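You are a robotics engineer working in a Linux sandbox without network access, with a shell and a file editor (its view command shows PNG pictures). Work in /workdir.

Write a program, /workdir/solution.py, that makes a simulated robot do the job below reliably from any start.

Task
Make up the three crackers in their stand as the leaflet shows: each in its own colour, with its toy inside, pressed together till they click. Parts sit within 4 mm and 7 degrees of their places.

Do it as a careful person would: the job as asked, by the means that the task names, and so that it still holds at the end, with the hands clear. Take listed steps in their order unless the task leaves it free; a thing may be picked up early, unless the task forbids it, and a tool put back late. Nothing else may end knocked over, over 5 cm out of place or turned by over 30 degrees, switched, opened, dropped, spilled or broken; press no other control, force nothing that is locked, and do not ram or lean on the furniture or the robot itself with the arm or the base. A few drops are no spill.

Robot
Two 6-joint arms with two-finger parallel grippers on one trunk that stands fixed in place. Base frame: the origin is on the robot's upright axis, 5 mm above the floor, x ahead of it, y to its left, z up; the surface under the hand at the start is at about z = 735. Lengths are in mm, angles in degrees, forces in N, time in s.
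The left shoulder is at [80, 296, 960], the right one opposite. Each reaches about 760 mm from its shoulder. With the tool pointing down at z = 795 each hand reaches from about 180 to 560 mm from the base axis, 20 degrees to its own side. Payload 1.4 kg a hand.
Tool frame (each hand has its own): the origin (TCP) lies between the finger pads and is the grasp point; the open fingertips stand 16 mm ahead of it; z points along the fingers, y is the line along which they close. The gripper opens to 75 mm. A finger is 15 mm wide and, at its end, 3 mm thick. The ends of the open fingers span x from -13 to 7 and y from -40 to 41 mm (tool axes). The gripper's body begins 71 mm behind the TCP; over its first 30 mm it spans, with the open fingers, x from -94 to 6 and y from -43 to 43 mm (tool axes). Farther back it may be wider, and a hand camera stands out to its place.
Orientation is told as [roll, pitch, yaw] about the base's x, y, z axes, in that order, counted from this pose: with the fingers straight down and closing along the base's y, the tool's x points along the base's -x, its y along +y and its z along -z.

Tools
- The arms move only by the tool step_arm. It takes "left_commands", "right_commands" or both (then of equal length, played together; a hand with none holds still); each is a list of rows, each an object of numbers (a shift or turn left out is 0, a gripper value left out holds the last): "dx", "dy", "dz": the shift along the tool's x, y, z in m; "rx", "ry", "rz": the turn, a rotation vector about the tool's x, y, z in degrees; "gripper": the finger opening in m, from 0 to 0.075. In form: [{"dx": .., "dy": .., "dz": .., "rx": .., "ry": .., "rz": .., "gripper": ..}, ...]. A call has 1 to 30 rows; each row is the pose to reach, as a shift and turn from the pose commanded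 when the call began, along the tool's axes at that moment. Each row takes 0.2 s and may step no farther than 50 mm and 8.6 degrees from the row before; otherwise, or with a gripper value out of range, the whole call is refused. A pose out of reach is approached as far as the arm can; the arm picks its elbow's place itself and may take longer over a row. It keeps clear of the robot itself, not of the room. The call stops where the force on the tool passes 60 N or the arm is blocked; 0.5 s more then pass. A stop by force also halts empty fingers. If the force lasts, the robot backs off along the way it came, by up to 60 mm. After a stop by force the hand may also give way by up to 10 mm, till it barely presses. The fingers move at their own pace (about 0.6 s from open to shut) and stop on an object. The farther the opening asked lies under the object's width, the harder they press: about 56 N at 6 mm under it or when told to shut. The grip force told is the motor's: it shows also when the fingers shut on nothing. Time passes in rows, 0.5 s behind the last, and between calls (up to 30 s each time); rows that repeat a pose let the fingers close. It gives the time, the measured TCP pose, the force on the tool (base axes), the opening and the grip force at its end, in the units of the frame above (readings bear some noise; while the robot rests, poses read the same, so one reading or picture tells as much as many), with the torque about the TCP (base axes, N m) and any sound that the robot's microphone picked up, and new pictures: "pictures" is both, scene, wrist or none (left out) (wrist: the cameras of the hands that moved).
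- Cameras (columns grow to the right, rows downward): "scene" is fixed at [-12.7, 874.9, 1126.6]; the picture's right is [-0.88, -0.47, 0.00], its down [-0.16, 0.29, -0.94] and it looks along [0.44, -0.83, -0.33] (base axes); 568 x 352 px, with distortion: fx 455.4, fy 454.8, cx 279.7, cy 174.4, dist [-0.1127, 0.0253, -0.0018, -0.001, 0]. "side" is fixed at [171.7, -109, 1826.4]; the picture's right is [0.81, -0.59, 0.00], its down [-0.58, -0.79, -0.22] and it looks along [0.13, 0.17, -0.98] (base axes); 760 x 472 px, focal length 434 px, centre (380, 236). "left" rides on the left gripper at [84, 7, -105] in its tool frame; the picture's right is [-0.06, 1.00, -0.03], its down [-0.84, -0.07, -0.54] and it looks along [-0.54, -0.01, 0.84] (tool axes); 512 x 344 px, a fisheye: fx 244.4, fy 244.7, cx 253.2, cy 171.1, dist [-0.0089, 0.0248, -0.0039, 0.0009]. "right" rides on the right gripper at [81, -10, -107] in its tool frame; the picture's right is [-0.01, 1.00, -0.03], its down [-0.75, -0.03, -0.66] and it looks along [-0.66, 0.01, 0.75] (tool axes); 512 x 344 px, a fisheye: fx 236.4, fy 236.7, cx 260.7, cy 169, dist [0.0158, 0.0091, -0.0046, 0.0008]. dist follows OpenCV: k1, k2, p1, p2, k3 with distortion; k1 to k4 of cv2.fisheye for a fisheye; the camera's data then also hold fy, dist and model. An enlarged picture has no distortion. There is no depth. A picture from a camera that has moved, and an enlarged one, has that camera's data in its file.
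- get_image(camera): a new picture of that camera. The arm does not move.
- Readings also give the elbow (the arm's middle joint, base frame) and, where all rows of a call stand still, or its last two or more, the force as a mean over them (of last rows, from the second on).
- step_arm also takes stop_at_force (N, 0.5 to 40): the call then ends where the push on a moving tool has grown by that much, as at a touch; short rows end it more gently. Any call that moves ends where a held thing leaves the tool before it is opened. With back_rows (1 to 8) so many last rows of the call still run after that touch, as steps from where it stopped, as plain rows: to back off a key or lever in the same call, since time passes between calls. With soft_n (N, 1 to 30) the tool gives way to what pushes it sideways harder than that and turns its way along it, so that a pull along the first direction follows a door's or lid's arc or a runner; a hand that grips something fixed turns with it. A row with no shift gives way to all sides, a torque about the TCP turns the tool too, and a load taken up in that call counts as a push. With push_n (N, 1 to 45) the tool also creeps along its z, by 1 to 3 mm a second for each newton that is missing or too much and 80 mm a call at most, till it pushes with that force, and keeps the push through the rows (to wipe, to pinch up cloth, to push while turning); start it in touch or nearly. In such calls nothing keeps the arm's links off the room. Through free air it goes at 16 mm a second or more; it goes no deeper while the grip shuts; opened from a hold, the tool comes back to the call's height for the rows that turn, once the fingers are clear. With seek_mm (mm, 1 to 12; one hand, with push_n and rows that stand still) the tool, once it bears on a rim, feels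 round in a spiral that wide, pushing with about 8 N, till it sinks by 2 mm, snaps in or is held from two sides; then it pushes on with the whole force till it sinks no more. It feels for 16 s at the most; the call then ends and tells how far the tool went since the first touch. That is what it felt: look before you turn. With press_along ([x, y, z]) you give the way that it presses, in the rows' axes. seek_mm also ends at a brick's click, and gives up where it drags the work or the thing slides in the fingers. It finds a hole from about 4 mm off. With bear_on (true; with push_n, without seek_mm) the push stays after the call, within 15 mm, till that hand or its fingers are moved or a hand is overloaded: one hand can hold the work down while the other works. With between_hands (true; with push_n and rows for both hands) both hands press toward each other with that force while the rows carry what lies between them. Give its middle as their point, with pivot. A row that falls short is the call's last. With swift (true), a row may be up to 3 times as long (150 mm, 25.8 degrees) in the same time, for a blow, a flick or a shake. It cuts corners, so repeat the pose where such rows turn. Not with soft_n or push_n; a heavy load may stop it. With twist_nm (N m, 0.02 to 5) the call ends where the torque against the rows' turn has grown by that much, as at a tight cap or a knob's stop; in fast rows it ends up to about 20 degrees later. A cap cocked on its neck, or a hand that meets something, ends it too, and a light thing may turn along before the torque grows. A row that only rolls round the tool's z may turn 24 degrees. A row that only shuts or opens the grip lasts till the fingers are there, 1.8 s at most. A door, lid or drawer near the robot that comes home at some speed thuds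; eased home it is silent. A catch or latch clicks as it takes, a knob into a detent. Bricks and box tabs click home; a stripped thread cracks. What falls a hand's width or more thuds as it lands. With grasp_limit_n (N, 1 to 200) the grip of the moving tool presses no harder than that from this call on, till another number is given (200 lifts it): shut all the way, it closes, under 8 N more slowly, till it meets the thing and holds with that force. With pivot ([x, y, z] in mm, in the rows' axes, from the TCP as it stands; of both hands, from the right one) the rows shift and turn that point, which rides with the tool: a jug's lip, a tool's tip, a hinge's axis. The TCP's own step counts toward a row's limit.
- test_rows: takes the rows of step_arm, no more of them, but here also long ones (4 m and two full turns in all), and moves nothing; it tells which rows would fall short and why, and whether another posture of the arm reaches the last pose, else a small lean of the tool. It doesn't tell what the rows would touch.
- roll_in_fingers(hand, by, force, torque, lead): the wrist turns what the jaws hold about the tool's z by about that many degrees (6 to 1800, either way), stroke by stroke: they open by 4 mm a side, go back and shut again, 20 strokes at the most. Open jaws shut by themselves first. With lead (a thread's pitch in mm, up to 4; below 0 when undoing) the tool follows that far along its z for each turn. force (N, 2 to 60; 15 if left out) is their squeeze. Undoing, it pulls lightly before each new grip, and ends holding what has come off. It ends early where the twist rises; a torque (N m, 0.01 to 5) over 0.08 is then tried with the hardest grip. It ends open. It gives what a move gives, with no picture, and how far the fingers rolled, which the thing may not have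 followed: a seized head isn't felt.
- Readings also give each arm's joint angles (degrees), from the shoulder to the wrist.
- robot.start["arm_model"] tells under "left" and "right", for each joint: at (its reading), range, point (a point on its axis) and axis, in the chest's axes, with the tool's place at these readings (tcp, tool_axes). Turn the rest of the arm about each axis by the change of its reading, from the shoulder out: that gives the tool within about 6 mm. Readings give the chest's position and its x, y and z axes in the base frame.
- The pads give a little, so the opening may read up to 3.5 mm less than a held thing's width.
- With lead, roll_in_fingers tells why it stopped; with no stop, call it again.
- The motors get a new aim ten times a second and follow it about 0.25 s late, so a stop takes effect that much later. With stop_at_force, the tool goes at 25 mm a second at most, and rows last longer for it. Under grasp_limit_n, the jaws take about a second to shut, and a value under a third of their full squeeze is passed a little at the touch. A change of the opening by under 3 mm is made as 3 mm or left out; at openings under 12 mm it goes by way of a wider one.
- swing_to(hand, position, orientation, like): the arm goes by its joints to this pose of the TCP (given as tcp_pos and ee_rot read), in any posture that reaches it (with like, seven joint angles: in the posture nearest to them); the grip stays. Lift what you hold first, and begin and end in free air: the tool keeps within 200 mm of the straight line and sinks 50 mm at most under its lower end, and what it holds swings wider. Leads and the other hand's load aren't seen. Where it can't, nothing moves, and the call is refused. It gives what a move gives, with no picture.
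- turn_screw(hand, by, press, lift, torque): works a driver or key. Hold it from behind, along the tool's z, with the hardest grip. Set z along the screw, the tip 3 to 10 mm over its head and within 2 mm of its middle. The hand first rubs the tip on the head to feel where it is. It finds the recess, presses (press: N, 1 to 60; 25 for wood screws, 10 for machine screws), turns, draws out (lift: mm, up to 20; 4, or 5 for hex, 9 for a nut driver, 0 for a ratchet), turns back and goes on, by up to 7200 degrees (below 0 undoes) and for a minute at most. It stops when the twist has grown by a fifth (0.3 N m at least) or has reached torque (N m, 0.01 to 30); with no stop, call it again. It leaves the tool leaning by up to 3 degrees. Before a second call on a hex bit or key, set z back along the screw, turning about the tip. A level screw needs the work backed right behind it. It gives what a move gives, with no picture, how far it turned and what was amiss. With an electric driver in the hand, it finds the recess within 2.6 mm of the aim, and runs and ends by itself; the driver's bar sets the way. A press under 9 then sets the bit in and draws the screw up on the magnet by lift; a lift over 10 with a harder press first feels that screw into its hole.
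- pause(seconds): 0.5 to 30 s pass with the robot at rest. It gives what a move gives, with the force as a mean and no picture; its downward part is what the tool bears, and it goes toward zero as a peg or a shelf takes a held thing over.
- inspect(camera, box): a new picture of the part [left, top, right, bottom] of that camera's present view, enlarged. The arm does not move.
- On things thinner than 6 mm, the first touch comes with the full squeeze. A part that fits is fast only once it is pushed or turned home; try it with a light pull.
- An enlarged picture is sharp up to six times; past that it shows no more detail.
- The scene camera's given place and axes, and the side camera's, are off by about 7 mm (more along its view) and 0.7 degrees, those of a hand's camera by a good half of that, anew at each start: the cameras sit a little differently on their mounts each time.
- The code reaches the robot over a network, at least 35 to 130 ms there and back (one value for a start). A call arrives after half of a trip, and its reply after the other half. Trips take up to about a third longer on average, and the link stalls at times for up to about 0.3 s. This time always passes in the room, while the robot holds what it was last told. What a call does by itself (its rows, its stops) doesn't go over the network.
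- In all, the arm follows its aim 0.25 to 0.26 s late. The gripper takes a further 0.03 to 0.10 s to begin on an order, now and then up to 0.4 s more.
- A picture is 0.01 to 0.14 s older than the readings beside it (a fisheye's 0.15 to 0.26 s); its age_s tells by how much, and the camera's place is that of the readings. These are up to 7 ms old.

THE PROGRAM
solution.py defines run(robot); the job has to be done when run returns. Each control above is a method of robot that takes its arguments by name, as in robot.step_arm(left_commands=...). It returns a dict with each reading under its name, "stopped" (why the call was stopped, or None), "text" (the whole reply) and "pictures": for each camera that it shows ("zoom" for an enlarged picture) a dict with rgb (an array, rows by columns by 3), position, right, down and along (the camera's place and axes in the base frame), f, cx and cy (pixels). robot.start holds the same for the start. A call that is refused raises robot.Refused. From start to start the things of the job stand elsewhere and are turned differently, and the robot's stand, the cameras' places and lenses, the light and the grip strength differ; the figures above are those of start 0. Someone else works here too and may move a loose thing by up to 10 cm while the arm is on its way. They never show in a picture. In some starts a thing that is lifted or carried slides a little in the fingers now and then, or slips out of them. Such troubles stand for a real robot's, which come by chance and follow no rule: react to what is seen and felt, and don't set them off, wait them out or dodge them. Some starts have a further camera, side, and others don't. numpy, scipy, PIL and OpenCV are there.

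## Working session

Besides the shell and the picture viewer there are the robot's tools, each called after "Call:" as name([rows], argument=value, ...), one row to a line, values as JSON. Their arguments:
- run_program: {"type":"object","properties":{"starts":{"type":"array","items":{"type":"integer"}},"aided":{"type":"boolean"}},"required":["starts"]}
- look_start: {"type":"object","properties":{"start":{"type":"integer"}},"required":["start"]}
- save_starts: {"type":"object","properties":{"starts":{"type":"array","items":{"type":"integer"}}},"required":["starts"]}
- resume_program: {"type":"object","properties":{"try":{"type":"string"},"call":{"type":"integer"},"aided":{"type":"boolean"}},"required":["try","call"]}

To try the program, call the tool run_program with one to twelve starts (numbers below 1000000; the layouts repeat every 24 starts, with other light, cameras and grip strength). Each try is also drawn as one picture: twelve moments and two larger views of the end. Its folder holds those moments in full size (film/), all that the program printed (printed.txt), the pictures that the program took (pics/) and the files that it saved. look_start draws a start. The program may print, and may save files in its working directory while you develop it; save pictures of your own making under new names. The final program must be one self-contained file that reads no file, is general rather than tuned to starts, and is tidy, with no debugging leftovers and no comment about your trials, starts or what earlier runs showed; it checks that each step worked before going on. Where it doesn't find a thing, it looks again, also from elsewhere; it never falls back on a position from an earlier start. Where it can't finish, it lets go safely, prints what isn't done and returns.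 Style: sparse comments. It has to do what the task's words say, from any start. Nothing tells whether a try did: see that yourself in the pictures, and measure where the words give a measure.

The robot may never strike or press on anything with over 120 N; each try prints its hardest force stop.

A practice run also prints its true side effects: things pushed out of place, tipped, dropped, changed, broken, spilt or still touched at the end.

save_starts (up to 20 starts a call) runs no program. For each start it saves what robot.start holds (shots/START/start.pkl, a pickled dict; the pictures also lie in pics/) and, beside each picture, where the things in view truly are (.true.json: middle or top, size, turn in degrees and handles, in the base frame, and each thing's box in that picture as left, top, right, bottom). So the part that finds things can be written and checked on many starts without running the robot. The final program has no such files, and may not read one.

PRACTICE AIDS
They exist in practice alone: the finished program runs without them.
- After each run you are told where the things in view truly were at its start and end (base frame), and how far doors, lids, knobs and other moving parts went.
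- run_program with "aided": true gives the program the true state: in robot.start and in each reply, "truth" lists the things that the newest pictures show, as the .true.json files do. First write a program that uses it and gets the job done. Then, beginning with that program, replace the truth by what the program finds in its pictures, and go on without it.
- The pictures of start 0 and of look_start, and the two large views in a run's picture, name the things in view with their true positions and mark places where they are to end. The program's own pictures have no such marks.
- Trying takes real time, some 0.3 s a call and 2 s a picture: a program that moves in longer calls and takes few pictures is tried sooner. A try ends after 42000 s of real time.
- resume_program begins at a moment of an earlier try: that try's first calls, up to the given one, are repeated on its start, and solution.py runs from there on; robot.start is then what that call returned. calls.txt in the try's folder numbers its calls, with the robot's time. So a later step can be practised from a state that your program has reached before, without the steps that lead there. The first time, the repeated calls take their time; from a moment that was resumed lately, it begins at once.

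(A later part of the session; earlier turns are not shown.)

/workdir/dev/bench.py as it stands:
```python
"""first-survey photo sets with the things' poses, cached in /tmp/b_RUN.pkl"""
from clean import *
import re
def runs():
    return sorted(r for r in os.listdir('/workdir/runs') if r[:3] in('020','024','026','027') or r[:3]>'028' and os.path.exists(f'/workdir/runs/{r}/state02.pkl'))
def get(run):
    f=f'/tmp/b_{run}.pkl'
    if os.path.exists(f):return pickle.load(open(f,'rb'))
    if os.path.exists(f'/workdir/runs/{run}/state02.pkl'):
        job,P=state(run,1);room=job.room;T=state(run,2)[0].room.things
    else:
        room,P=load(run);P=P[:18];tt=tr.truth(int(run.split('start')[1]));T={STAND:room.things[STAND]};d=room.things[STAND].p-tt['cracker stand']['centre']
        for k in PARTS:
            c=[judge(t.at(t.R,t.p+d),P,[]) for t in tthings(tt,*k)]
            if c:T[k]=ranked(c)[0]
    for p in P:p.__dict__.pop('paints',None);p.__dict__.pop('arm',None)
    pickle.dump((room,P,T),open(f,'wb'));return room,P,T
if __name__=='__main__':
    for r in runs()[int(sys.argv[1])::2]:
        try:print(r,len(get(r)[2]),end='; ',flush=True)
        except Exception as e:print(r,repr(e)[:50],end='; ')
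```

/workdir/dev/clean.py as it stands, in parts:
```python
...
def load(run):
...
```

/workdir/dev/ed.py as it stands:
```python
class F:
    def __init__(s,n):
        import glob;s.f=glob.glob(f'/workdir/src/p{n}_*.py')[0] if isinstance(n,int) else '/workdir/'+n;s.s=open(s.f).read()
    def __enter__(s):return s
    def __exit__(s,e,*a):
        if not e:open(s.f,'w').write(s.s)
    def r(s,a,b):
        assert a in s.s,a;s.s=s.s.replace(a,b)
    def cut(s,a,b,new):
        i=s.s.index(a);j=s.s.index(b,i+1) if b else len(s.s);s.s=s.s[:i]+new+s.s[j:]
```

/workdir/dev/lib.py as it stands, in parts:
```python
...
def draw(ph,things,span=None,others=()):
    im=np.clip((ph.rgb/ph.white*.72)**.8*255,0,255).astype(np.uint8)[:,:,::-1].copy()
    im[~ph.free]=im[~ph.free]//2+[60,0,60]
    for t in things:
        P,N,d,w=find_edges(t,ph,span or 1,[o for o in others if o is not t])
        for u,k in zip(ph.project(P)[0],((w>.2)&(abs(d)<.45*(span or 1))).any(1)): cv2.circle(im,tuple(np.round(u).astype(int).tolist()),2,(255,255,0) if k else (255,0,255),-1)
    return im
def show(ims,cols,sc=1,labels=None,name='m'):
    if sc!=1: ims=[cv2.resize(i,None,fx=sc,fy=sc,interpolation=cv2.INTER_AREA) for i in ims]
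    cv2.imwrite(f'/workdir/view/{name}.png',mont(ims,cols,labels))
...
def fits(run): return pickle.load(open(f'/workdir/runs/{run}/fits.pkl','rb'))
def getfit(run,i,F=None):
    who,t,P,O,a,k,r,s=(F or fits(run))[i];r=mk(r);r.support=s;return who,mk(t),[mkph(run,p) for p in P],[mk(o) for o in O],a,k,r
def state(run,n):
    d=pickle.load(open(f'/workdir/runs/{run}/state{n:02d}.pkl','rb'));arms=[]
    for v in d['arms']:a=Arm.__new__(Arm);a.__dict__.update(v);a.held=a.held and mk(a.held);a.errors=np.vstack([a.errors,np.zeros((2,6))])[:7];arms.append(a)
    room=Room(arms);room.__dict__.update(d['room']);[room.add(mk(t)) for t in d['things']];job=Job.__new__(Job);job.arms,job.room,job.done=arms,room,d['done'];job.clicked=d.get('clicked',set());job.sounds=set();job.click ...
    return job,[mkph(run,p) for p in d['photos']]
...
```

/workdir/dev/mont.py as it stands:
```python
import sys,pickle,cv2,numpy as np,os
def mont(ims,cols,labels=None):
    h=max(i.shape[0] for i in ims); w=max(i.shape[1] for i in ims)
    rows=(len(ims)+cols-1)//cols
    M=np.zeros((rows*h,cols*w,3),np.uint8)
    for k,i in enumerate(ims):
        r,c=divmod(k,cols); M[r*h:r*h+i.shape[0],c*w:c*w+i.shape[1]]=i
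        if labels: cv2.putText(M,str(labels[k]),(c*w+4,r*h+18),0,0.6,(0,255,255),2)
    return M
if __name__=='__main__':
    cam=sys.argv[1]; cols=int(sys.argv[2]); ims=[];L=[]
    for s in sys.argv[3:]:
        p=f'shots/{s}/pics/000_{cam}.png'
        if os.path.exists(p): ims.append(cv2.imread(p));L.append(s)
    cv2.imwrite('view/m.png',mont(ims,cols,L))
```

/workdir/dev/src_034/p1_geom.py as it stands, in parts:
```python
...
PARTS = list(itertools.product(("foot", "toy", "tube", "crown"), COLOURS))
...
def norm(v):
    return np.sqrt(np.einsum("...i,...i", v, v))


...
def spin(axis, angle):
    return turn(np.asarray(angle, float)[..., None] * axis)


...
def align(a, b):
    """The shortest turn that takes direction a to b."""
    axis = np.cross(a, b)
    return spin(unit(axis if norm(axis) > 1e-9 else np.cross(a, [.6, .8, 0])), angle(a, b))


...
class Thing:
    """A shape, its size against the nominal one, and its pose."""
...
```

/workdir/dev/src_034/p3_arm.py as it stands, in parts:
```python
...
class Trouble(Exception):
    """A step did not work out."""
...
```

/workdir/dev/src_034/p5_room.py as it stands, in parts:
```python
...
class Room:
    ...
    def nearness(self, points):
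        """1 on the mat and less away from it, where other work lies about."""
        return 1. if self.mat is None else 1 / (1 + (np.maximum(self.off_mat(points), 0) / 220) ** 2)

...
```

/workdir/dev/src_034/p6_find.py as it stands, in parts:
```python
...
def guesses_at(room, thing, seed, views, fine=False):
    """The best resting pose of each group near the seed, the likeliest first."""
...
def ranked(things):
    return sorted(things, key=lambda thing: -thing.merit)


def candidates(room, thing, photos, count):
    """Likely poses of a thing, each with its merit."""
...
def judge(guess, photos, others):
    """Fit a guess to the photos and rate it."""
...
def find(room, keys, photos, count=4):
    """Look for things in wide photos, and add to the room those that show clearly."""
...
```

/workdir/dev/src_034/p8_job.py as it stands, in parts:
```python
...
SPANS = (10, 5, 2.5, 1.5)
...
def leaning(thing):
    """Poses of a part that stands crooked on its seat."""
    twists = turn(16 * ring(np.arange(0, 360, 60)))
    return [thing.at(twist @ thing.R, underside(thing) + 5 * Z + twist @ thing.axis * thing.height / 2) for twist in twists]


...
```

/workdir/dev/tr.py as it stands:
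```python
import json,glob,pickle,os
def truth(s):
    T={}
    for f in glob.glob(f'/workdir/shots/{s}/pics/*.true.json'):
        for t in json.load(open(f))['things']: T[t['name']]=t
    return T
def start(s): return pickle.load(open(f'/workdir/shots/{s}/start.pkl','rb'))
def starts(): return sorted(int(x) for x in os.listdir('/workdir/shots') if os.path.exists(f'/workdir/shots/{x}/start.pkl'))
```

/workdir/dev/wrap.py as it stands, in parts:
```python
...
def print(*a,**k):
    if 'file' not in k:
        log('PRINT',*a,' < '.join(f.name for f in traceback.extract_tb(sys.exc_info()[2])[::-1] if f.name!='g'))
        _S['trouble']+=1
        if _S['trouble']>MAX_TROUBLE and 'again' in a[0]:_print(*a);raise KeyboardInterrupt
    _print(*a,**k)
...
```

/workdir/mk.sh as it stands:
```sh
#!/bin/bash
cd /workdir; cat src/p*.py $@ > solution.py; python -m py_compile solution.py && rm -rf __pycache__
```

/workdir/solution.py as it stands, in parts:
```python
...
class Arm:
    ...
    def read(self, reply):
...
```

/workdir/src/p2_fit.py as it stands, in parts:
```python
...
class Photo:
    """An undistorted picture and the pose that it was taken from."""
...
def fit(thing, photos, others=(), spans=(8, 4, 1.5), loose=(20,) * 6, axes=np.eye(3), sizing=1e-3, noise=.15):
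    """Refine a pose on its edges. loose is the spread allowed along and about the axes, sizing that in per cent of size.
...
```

View /workdir/view/m.png

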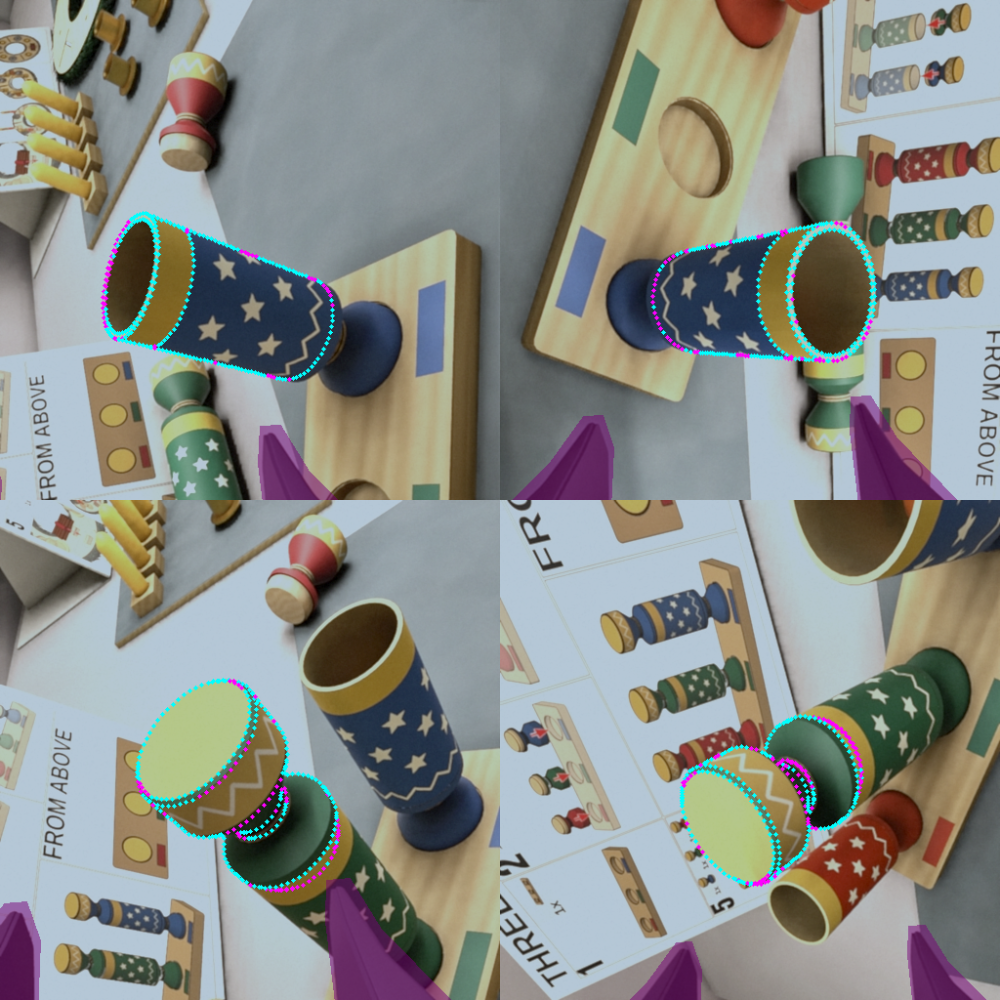

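```bash
cd /workdir/dev && cat > /tmp/e.py <<'E'
from ed import F
with F(5) as f:
    f.r('self.arms, self.things, self.leaflets, self.clutter = arms, {}, [], None','self.arms, self.things, self.lost, self.leaflets, self.clutter = arms, {}, {}, [], None')
    f.r('''    def others(self, thing):''','''    def lose(self, thing):
        """Count a thing as missing, but keep off its last place for as long as it is not found."""
        self.lost[thing.key] = thing
        del self.things[thing.key]

    def others(self, thing):''')
    f.r('for thing in self.things.values() if things is None else things:','for thing in {**self.lost, **self.things}.values() if things is None else things:')
with F(8) as f:
    f.r('''                del room.things[known.key]
''','''                room.lose(known)
''')
    f.r('''                self.done.discard(key)
                del room.things[key]
''','''                if key in self.done:
                    self.done.remove(key)
                    room.lose(goal)
                room.things.pop(key, None)
''')
    f.r('''            del room.things[thing.key]
            raise Trouble(f"the {thing} is not where it was")''','''            room.lose(thing)
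            raise Trouble(f"the {thing} is not where it was")''')
    f.r('''        arm.held.p[1] = 0
''','''        arm.held.p[1] = 0
        room.lost.pop(thing.key, None)
''')
    f.r('''        least = {"die": .62''','''        if photos and not any_pose:
            seen.support = np.mean([fit(seen, [photo], others, SPANS, (3, 3, 3, 1, 1, 1)).support for photo in photos])
        least = {"die": .62''')
    f.r('.6 if any_pose else .45)','.6 if any_pose else .4)')
E
PYTHONPATH=.:$PYTHONPATH python /tmp/e.py; grep -n "del room" ../src/*.py; cat > b4.py <<'E'
from bench import *
NEW=Photo.balanced;OLD=lambda s,rgb:rgb/s.white
out=[]
for f in sorted(glob.glob('/tmp/b_*.pkl'))[int(sys.argv[1])::2]:
    r=f[7:-4];room,P,T=get(r);res=[];clip=np.mean([(p.rgb>244).any(2).mean() for p in P])
    if clip<.01:continue
    for g in OLD,NEW:
        Photo.balanced=g
        for p in P:p.__dict__.pop('paints',None)
        res.append([judge(t,P,[o for o in T.values() if o is not t]) for t in T.values()])
    d=np.array([[b.support-a.support,b.merit-a.merit,norm(a.p-b.p)] for a,b in zip(*res)])
    print(r,'clip %.2f'%clip,'mean',d.mean(0),'min',d.min(0)[:2],'max',d.max(0),flush=True)
E
(python b4.py 0 > /tmp/o0 2>&1 & python b4.py 1 > /tmp/o1 2>&1; wait; cat /tmp/o0 /tmp/o1)
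```

```text
020_start53 clip 0.10 mean [0.   0.   0.01] min [-0.   -0.01] max [0.01 0.01 0.04]
020_start63 clip 0.07 mean [0.   0.   0.01] min [ 0. -0.] max [0.   0.   0.08]
020_start65 clip 0.02 mean [0. 0. 0.] min [ 0. -0.] max [0.   0.   0.03]
020_start68 clip 0.05 mean [-0.   -0.    0.01] min [-0.   -0.01] max [0.01 0.   0.09]
020_start70 clip 0.08 mean [0.   0.   0.01] min [-0. -0.] max [0.   0.01 0.07]
024_start75 clip 0.03 mean [-0.   -0.    0.02] min [-0.01 -0.01] max [0.   0.   0.11]
026_start75 clip 0.03 mean [-0.   -0.    0.09] min [-0.05 -0.03] max [0.   0.   1.01]
026_start85 clip 0.01 mean [ 0.   -0.    0.08] min [ 0.   -0.02] max [0.01 0.   0.99]
026_start87 clip 0.10 mean [0.   0.   0.01] min [-0. -0.] max [0.   0.01 0.03]
026_start89 clip 0.07 mean [0. 0. 0.] min [ 0. -0.] max [0.   0.   0.02]
027_start211 clip 0.03 mean [0. 0. 0.] min [-0. -0.] max [0.   0.   0.01]
027_start213 clip 0.23 mean [-0.   -0.01  0.04] min [-0.01 -0.02] max [0.   0.   0.13]
027_start217 clip 0.11 mean [0.   0.   0.01] min [ 0. -0.] max [0.   0.   0.04]
027_start219 clip 0.10 mean [-0.   -0.    0.41] min [-0.   -0.01] max [0.   0.   5.18]
027_start221 clip 0.03 mean [-0.   -0.    0.01] min [-0. -0.] max [0.   0.   0.04]
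020_start62 clip 0.09 mean [-0. -0.  0.] min [-0. -0.] max [0.   0.   0.03]
020_start64 clip 0.05 mean [0. 0. 0.] min [ 0. -0.] max [0.   0.   0.01]
020_start67 clip 0.05 mean [0.   0.   0.01] min [-0. -0.] max [0.01 0.   0.07]
020_start69 clip 0.02 mean [ 0. -0.  0.] min [ 0. -0.] max [0.   0.   0.01]
024_start53 clip 0.10 mean [0.   0.   0.02] min [-0.   -0.01] max [0.01 0.01 0.07]
024_start72 clip 0.02 mean [-0. -0.  0.] min [-0. -0.] max [0.   0.   0.01]
024_start74 clip 0.15 mean [-0.   -0.01  0.03] min [-0.01 -0.03] max [0.01 0.   0.17]
024_start77 clip 0.04 mean [-0. -0.  0.] min [-0.   -0.01] max [0.   0.01 0.02]
026_start72 clip 0.02 mean [-0. -0.  0.] min [-0. -0.] max [0.   0.   0.02]
026_start77 clip 0.04 mean [-0.   -0.    0.04] min [-0.   -0.01] max [0.  0.  0.3]
026_start83 clip 0.02 mean [0.   0.   0.01] min [-0. -0.] max [0.   0.   0.04]
026_start86 clip 0.05 mean [-0.    0.    0.01] min [-0.01 -0.  ] max [0.   0.   0.05]
027_start210 clip 0.05 mean [-0.   -0.    0.01] min [-0.   -0.01] max [0.   0.   0.04]
027_start212 clip 0.07 mean [0.   0.   0.01] min [ 0. -0.] max [0.01 0.   0.04]
027_start214 clip 0.17 mean [0.   0.01 0.02] min [-0.  0.] max [0.01 0.07 0.09]
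027_start216 clip 0.03 mean [-0.   -0.    0.08] min [-0.   -0.01] max [0.   0.   1.07]
027_start218 clip 0.03 mean [0.   0.   0.02] min [-0. -0.] max [0.01 0.01 0.19]
027_start220 clip 0.15 mean [ 0.   -0.    0.05] min [-0. -0.] max [0.   0.   0.32]
```

Call:
save_starts(starts=[268,266])

```text
shots/268: start.pkl, pics/000_scene.true.json, pics/000_right.true.json, pics/000_left.true.json, pics/000_side.true.json
shots/266: start.pkl, pics/000_scene.true.json, pics/000_right.true.json, pics/000_left.true.json, pics/000_side.true.json
```

```bash
cd /workdir/dev && cat > /tmp/t.py <<'E'
from clean import *
room,photos=load('037_start268')
print([round(p.t) for p in photos if p.wide])
S=[p for p in photos if not p.wide and (p.t<200 or 450<p.t<620)]
show([cv2.resize(p.rgb[:,:,::-1],(200,200)) for p in S],6,labels=[f'{p.t} {p.arm.hand}' for p in S])
E
PYTHONPATH=.:$PYTHONPATH python /tmp/t.py
```

```text
[6, 11, 15, 20, 25, 30, 33, 36, 41, 46, 50, 53, 56, 59, 62, 66, 69, 72, 545, 549, 554, 557, 562, 566, 569, 572, 575, 583, 587, 592, 595, 600, 604, 607, 610, 613]
```

View /workdir/view/m.png

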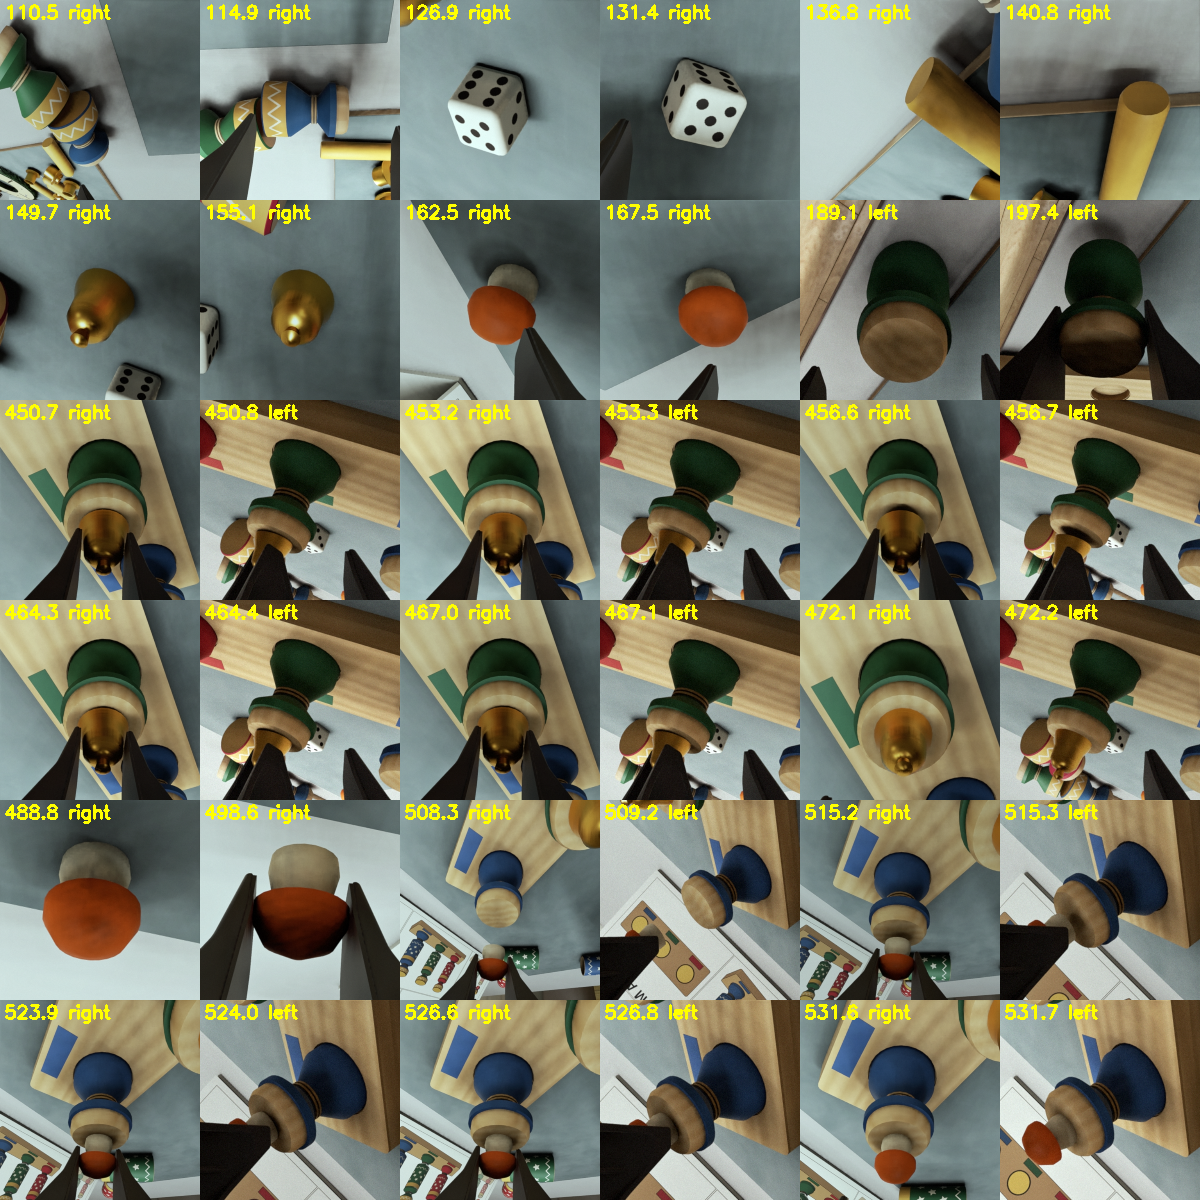

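```bash
cd /workdir/dev && grep -n "lose\|lost\|balanced" ../src/*.py | cut -c1-150; cat > /tmp/t.py <<'E'
from clean import *
room,photos=load('037_start268')
W=photos[:18];die=Thing('toy','red',room.size)
find(room,[k for k in PARTS if k[0]!='toy'],W)
C=sorted(candidates(room,die,W,4),key=lambda t:-t.merit*room.nearness(t.p))
print([(c.p,round(c.merit,2)) for c in C])
P=[p for p in photos if 125<p.t<133];O=room.others(die);g=C[0];ims=[]
for t in [g,*guesses_at(room,g,g.p,P,False)]:
    s=judge(t,P,O);print(t.p,s.p,round(s.merit,2),round(s.support,2),[round(fit(s,[p],O,SPANS,(3,3,3,1,1,1)).support,2) for p in P])
    ims+=[cv2.resize(draw(p,[x]),(310,310)) for x in (t,s) for p in P]
show(ims,4)
E
PYTHONPATH=.:$PYTHONPATH python /tmp/t.py
```

```text
../src/p2_fit.py:15:    """How well white-balanced colours match each paint, 0 to 1."""
../src/p2_fit.py:38:    def balanced(self, rgb):
../src/p2_fit.py:47:        smooth = cv2.GaussianBlur(cv2.resize(self.balanced(self.rgb), None, None, scale, scale, cv2.INTER_AREA), (0, 0), .7)
../src/p2_fit.py:75:        return self.balanced(cv2.remap(np.float32(self.rgb), np.float32(pixels), None, cv2.INTER_LINEAR, borderMode=cv2.BORDER_REP
../src/p3_arm.py:218:    def close_up(self, things, margin=10):
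../src/p5_room.py:43:    """The slanting leaflets, each as the planes (normals, offsets) that enclose it."""
../src/p5_room.py:66:        self.arms, self.things, self.lost, self.leaflets, self.clutter = arms, {}, {}, [], None
../src/p5_room.py:74:    def lose(self, thing):
../src/p5_room.py:76:        self.lost[thing.key] = thing
../src/p5_room.py:116:        for thing in {**self.lost, **self.things}.values() if things is None else things:
../src/p8_job.py:58:    """Fit a thing close to where it is expected and, failing that, farther afield."""
../src/p8_job.py:138:                room.lose(known)
../src/p8_job.py:172:                    room.lose(goal)
../src/p8_job.py:185:                self.find_closely(Thing(*key, room.size), photos, count)
../src/p8_job.py:189:    def find_closely(self, thing, photos, count):
../src/p8_job.py:190:        """Take a close look at the likeliest places of a thing that is too small or unclear to tell from afar."""
../src/p8_job.py:201:        """The thing's pose from close-ups of two sides, or None if it is not there."""
../src/p8_job.py:208:                    photos.append(arm.close_up([guess], 1.5 * guess.radius))
../src/p8_job.py:240:        photos = [hand.close_up([thing, under], 25 if thing.kind == "foot" else 10) for hand in (arm, self.watcher) if hand]
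../src/p8_job.py:285:        """Close the fingers on the thing. False if a last look shows that the plan no longer fits it."""
../src/p8_job.py:289:        seen = locate(thing, arm.close_up([thing]), room.others(thing))
../src/p8_job.py:291:            room.lose(thing)
../src/p8_job.py:308:        room.lost.pop(thing.key, None)
../src/p8_job.py:317:        self.feel(arm, arm.close_up([arm.load]))
../src/p8_job.py:357:        load = self.feel(arm, arm.close_up([arm.load]))
../src/p8_job.py:454:            thing = locate(thing, arm.close_up([thing]), self.room.others(thing))
[(array([ 474.24, -133.4 ,  762.67]), np.float64(0.3)), (array([184.41, 237.12, 740.14]), np.float64(0.09)), (array([ 691.1 , -469.56,  758.06]), np.float64(0.09)), (array([ 595.25, -436.66,  758.62]), np.float64(0.07))]
[ 474.24 -133.4   762.67] [ 474.76 -133.97  763.36] 0.56 0.94 [np.float64(0.94), np.float64(0.99)]
[ 472.04 -135.6   760.92] [ 472.65 -133.77  764.29] 0.19 0.49 [np.float64(0.49), np.float64(0.48)]
```

View /workdir/view/m.png

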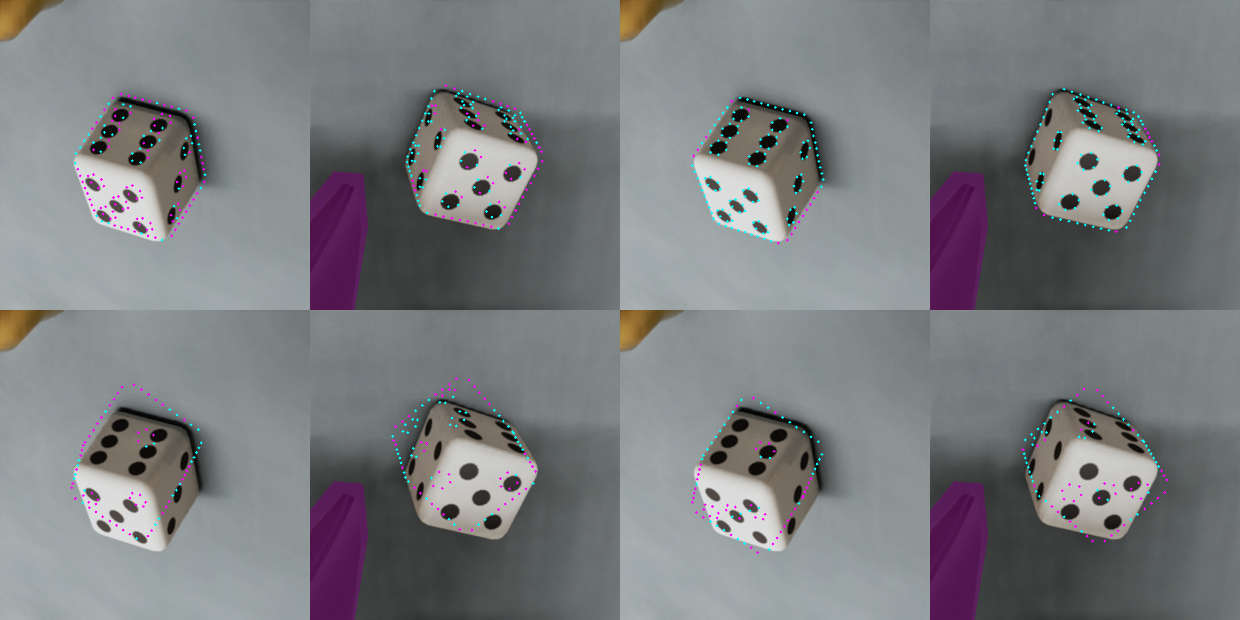

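```bash
cd /workdir/dev && cat > /tmp/e.py <<'E'
from ed import F
with F(6) as f:
    f.r('''        return [np.vstack([spin(Z, np.arange(0, 180, 18)) @ align(up, Z) for up in (Z, X, Y, -Y, -Z)])]
''','''        turns = np.vstack([spin(Z, np.arange(0, 180, 18)) @ align(up, Z) for up in (Z, X, Y, -Y, -Z)])
        return [turns[k::5] for k in range(5)] if fine else [turns]
''')
with F(8) as f:
    f.r('''        guesses = guesses_at(room, guess, guess.p, photos, guess.kind != "toy") if any_pose and photos else leaning(guess)
''','''        fine = guess.kind != "toy" or str(guess) == "die"
        guesses = guesses_at(room, guess, guess.p, photos, fine) if any_pose and photos else leaning(guess)
''')
E
PYTHONPATH=.:$PYTHONPATH python /tmp/e.py; cat > /tmp/t.py <<'E'
from lib import *
for run in sorted(glob.glob('/workdir/runs/03[23]_*')+glob.glob('/workdir/runs/026_*'))[int(sys.argv[1])::2]:
    run=os.path.basename(run);F=fits(run);room=state(run,1)[0].room;last=None
    for i,f in enumerate(F):
        if f[0]=='judge' and f[1][:2]==('toy','red') and f[2][0]['id']!=last:
            last=f[2][0]['id'];who,g,P,O,a,k,r=getfit(run,i,F);room.things={o.key:o for o in O}
            res=[judge(g,P,O)]+[ranked(judge(t,P,O) for t in guesses_at(room,g,g.p,P,fine))[0] for fine in (0,1)]
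            print(run[4:],i,' '.join('%.2f'%x.support for x in res),end=' | ',flush=True)
E
(PYTHONPATH=.:$PYTHONPATH python /tmp/t.py 0 > /tmp/o0 2>&1 & PYTHONPATH=.:$PYTHONPATH python /tmp/t.py 1 > /tmp/o1 2>&1; wait; cat /tmp/o0 /tmp/o1)
```

```text
start66 0 0.97 0.97 0.97 | start75 0 1.00 1.00 1.00 | start82 0 0.82 0.84 0.85 | start85 44 0.78 0.76 0.77 | start87 44 0.77 0.76 0.77 | start89 44 0.99 0.99 0.99 | start211 0 0.96 0.96 0.96 | start214 0 1.00 1.00 1.00 | start214 211 1.00 1.00 1.00 | start217 0 1.00 1.00 1.00 | start219 0 0.99 0.99 0.99 | start90 0 0.99 0.99 0.99 | start92 0 1.00 1.00 1.00 | start122 0 1.00 1.00 1.00 | start126 0 0.96 0.98 0.93 | start128 0 0.98 0.98 0.98 | start130 0 0.99 0.99 0.99 | start133 0 0.73 0.70 0.72 | start135 0 0.99 1.00 1.00 | start72 0 0.93 0.48 0.93 | start72 2 0.48 0.48 0.93 | start77 44 0.73 0.71 0.69 | start83 0 0.94 0.94 0.94 | start86 22 0.92 0.94 0.97 | start88 0 0.92 0.96 0.96 | start210 0 1.00 1.00 1.00 | start212 0 1.00 1.00 1.00 | start216 0 0.97 0.45 0.79 | start218 0 0.99 0.98 0.98 | start220 44 0.89 0.95 0.95 | start91 0 0.90 0.89 0.92 | start121 0 0.96 0.97 0.97 | start125 0 1.00 0.99 0.99 | start125 233 0.91 0.87 0.90 | start127 0 0.99 0.99 0.99 | start129 0 1.00 1.00 0.96 | start131 0 0.99 0.99 1.00 | start134 0 1.00 1.00 1.00 | 
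```

```bash
cd /workdir && cp -r src dev/src_038 && ./mk.sh; grep -n "#" solution.py | cut -c1-170; grep -n "open(\|pickle\|truth\|imwrite\|time\.\|print(" solution.py | cut -c1-150; sed -n 1,18p solution.py; awk 'length>140' solution.py | wc -l; cd dev; timeout 400 python mock.py 105; python - <<'E'
import ast,re
s=open('/workdir/solution.py').read();t=ast.parse(s)
names={n.name for n in ast.walk(t) if isinstance(n,(ast.FunctionDef,ast.ClassDef))}|{x.id for n in t.body if isinstance(n,ast.Assign) for g in n.targets for x in ast.walk(g) if isinstance(x,ast.Name)}|{(a.asname or a.name) for n in t.body if isinstance(n,(ast.Import,ast.ImportFrom)) for a in n.names}
print('unused',[n for n in names if len(re.findall(r'\b'+n+r'\b',s))<2])
E
```

```text
23:# ---------------------------------------------------------------- geometry
78:# ---------------------------------------------------------------- arm kinematics
126:# ---------------------------------------------------------------- shapes, at nominal size
419:# ---------------------------------------------------------------- pictures
421:# hue and its spread, least and most saturation, and how much that fades in bright light
591:# ---------------------------------------------------------------- the arms
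595:# rows: joint offsets, sag per N m, play, the camera's turn and shift on its bracket, the base's turn and shift, gear ripple
600:# sections of a finger: tool z, least tool x, thickness
820:# ---------------------------------------------------------------- calibration
949:# ---------------------------------------------------------------- what is where
1137:# ---------------------------------------------------------------- finding things
1341:# ---------------------------------------------------------------- choosing grasps
1343:# heights above a part's underside at which it can be gripped, with their cost
1527:# ---------------------------------------------------------------- the job
1529:# postures of the left arm; the right one mirrors them
1595:    # ---- moving about
1619:    # ---- looking
1807:    # ---- handling
2038:    # ---- the order of work
2107:                print(f"Looking again: {error}.")
2115:        print(f"Giving up: {error}.")
2120:    print(f"Not done: {'; '.join(left)}." if left else "All three crackers are made up.")
"""Make up three crackers in their stand: feet, toys, tubes, crowns. Millimetres, degrees, newtons."""
import contextlib
import copy
import functools
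import itertools
import re

import cv2
import numpy as np
from scipy import ndimage, sparse
from scipy.linalg import block_diag
from scipy.sparse.csgraph import connected_components, dijkstra
from scipy.spatial import cKDTree
from scipy.spatial.transform import Rotation

X, Y, Z = np.eye(3)
COLOURS = ("red", "green", "blue")
TOYS = {"red": "die", "green": "bell", "blue": "toadstool"}
0
105 12 cpu 115 calls 381 t 761 rfo4 gfo4 bfo4 gto4 rto8 bto16 btu7 rtu8 gtu10 bcr5T gcr5 rcr9
unused ['__str__', 'run']
```

```bash
cd /workdir && cat src/p*.py | cmp - solution.py && echo "solution.py is the clean build" && ls runs | tail -3
```

```text
solution.py is the clean build
037_start267
037_start268
037_start269
```

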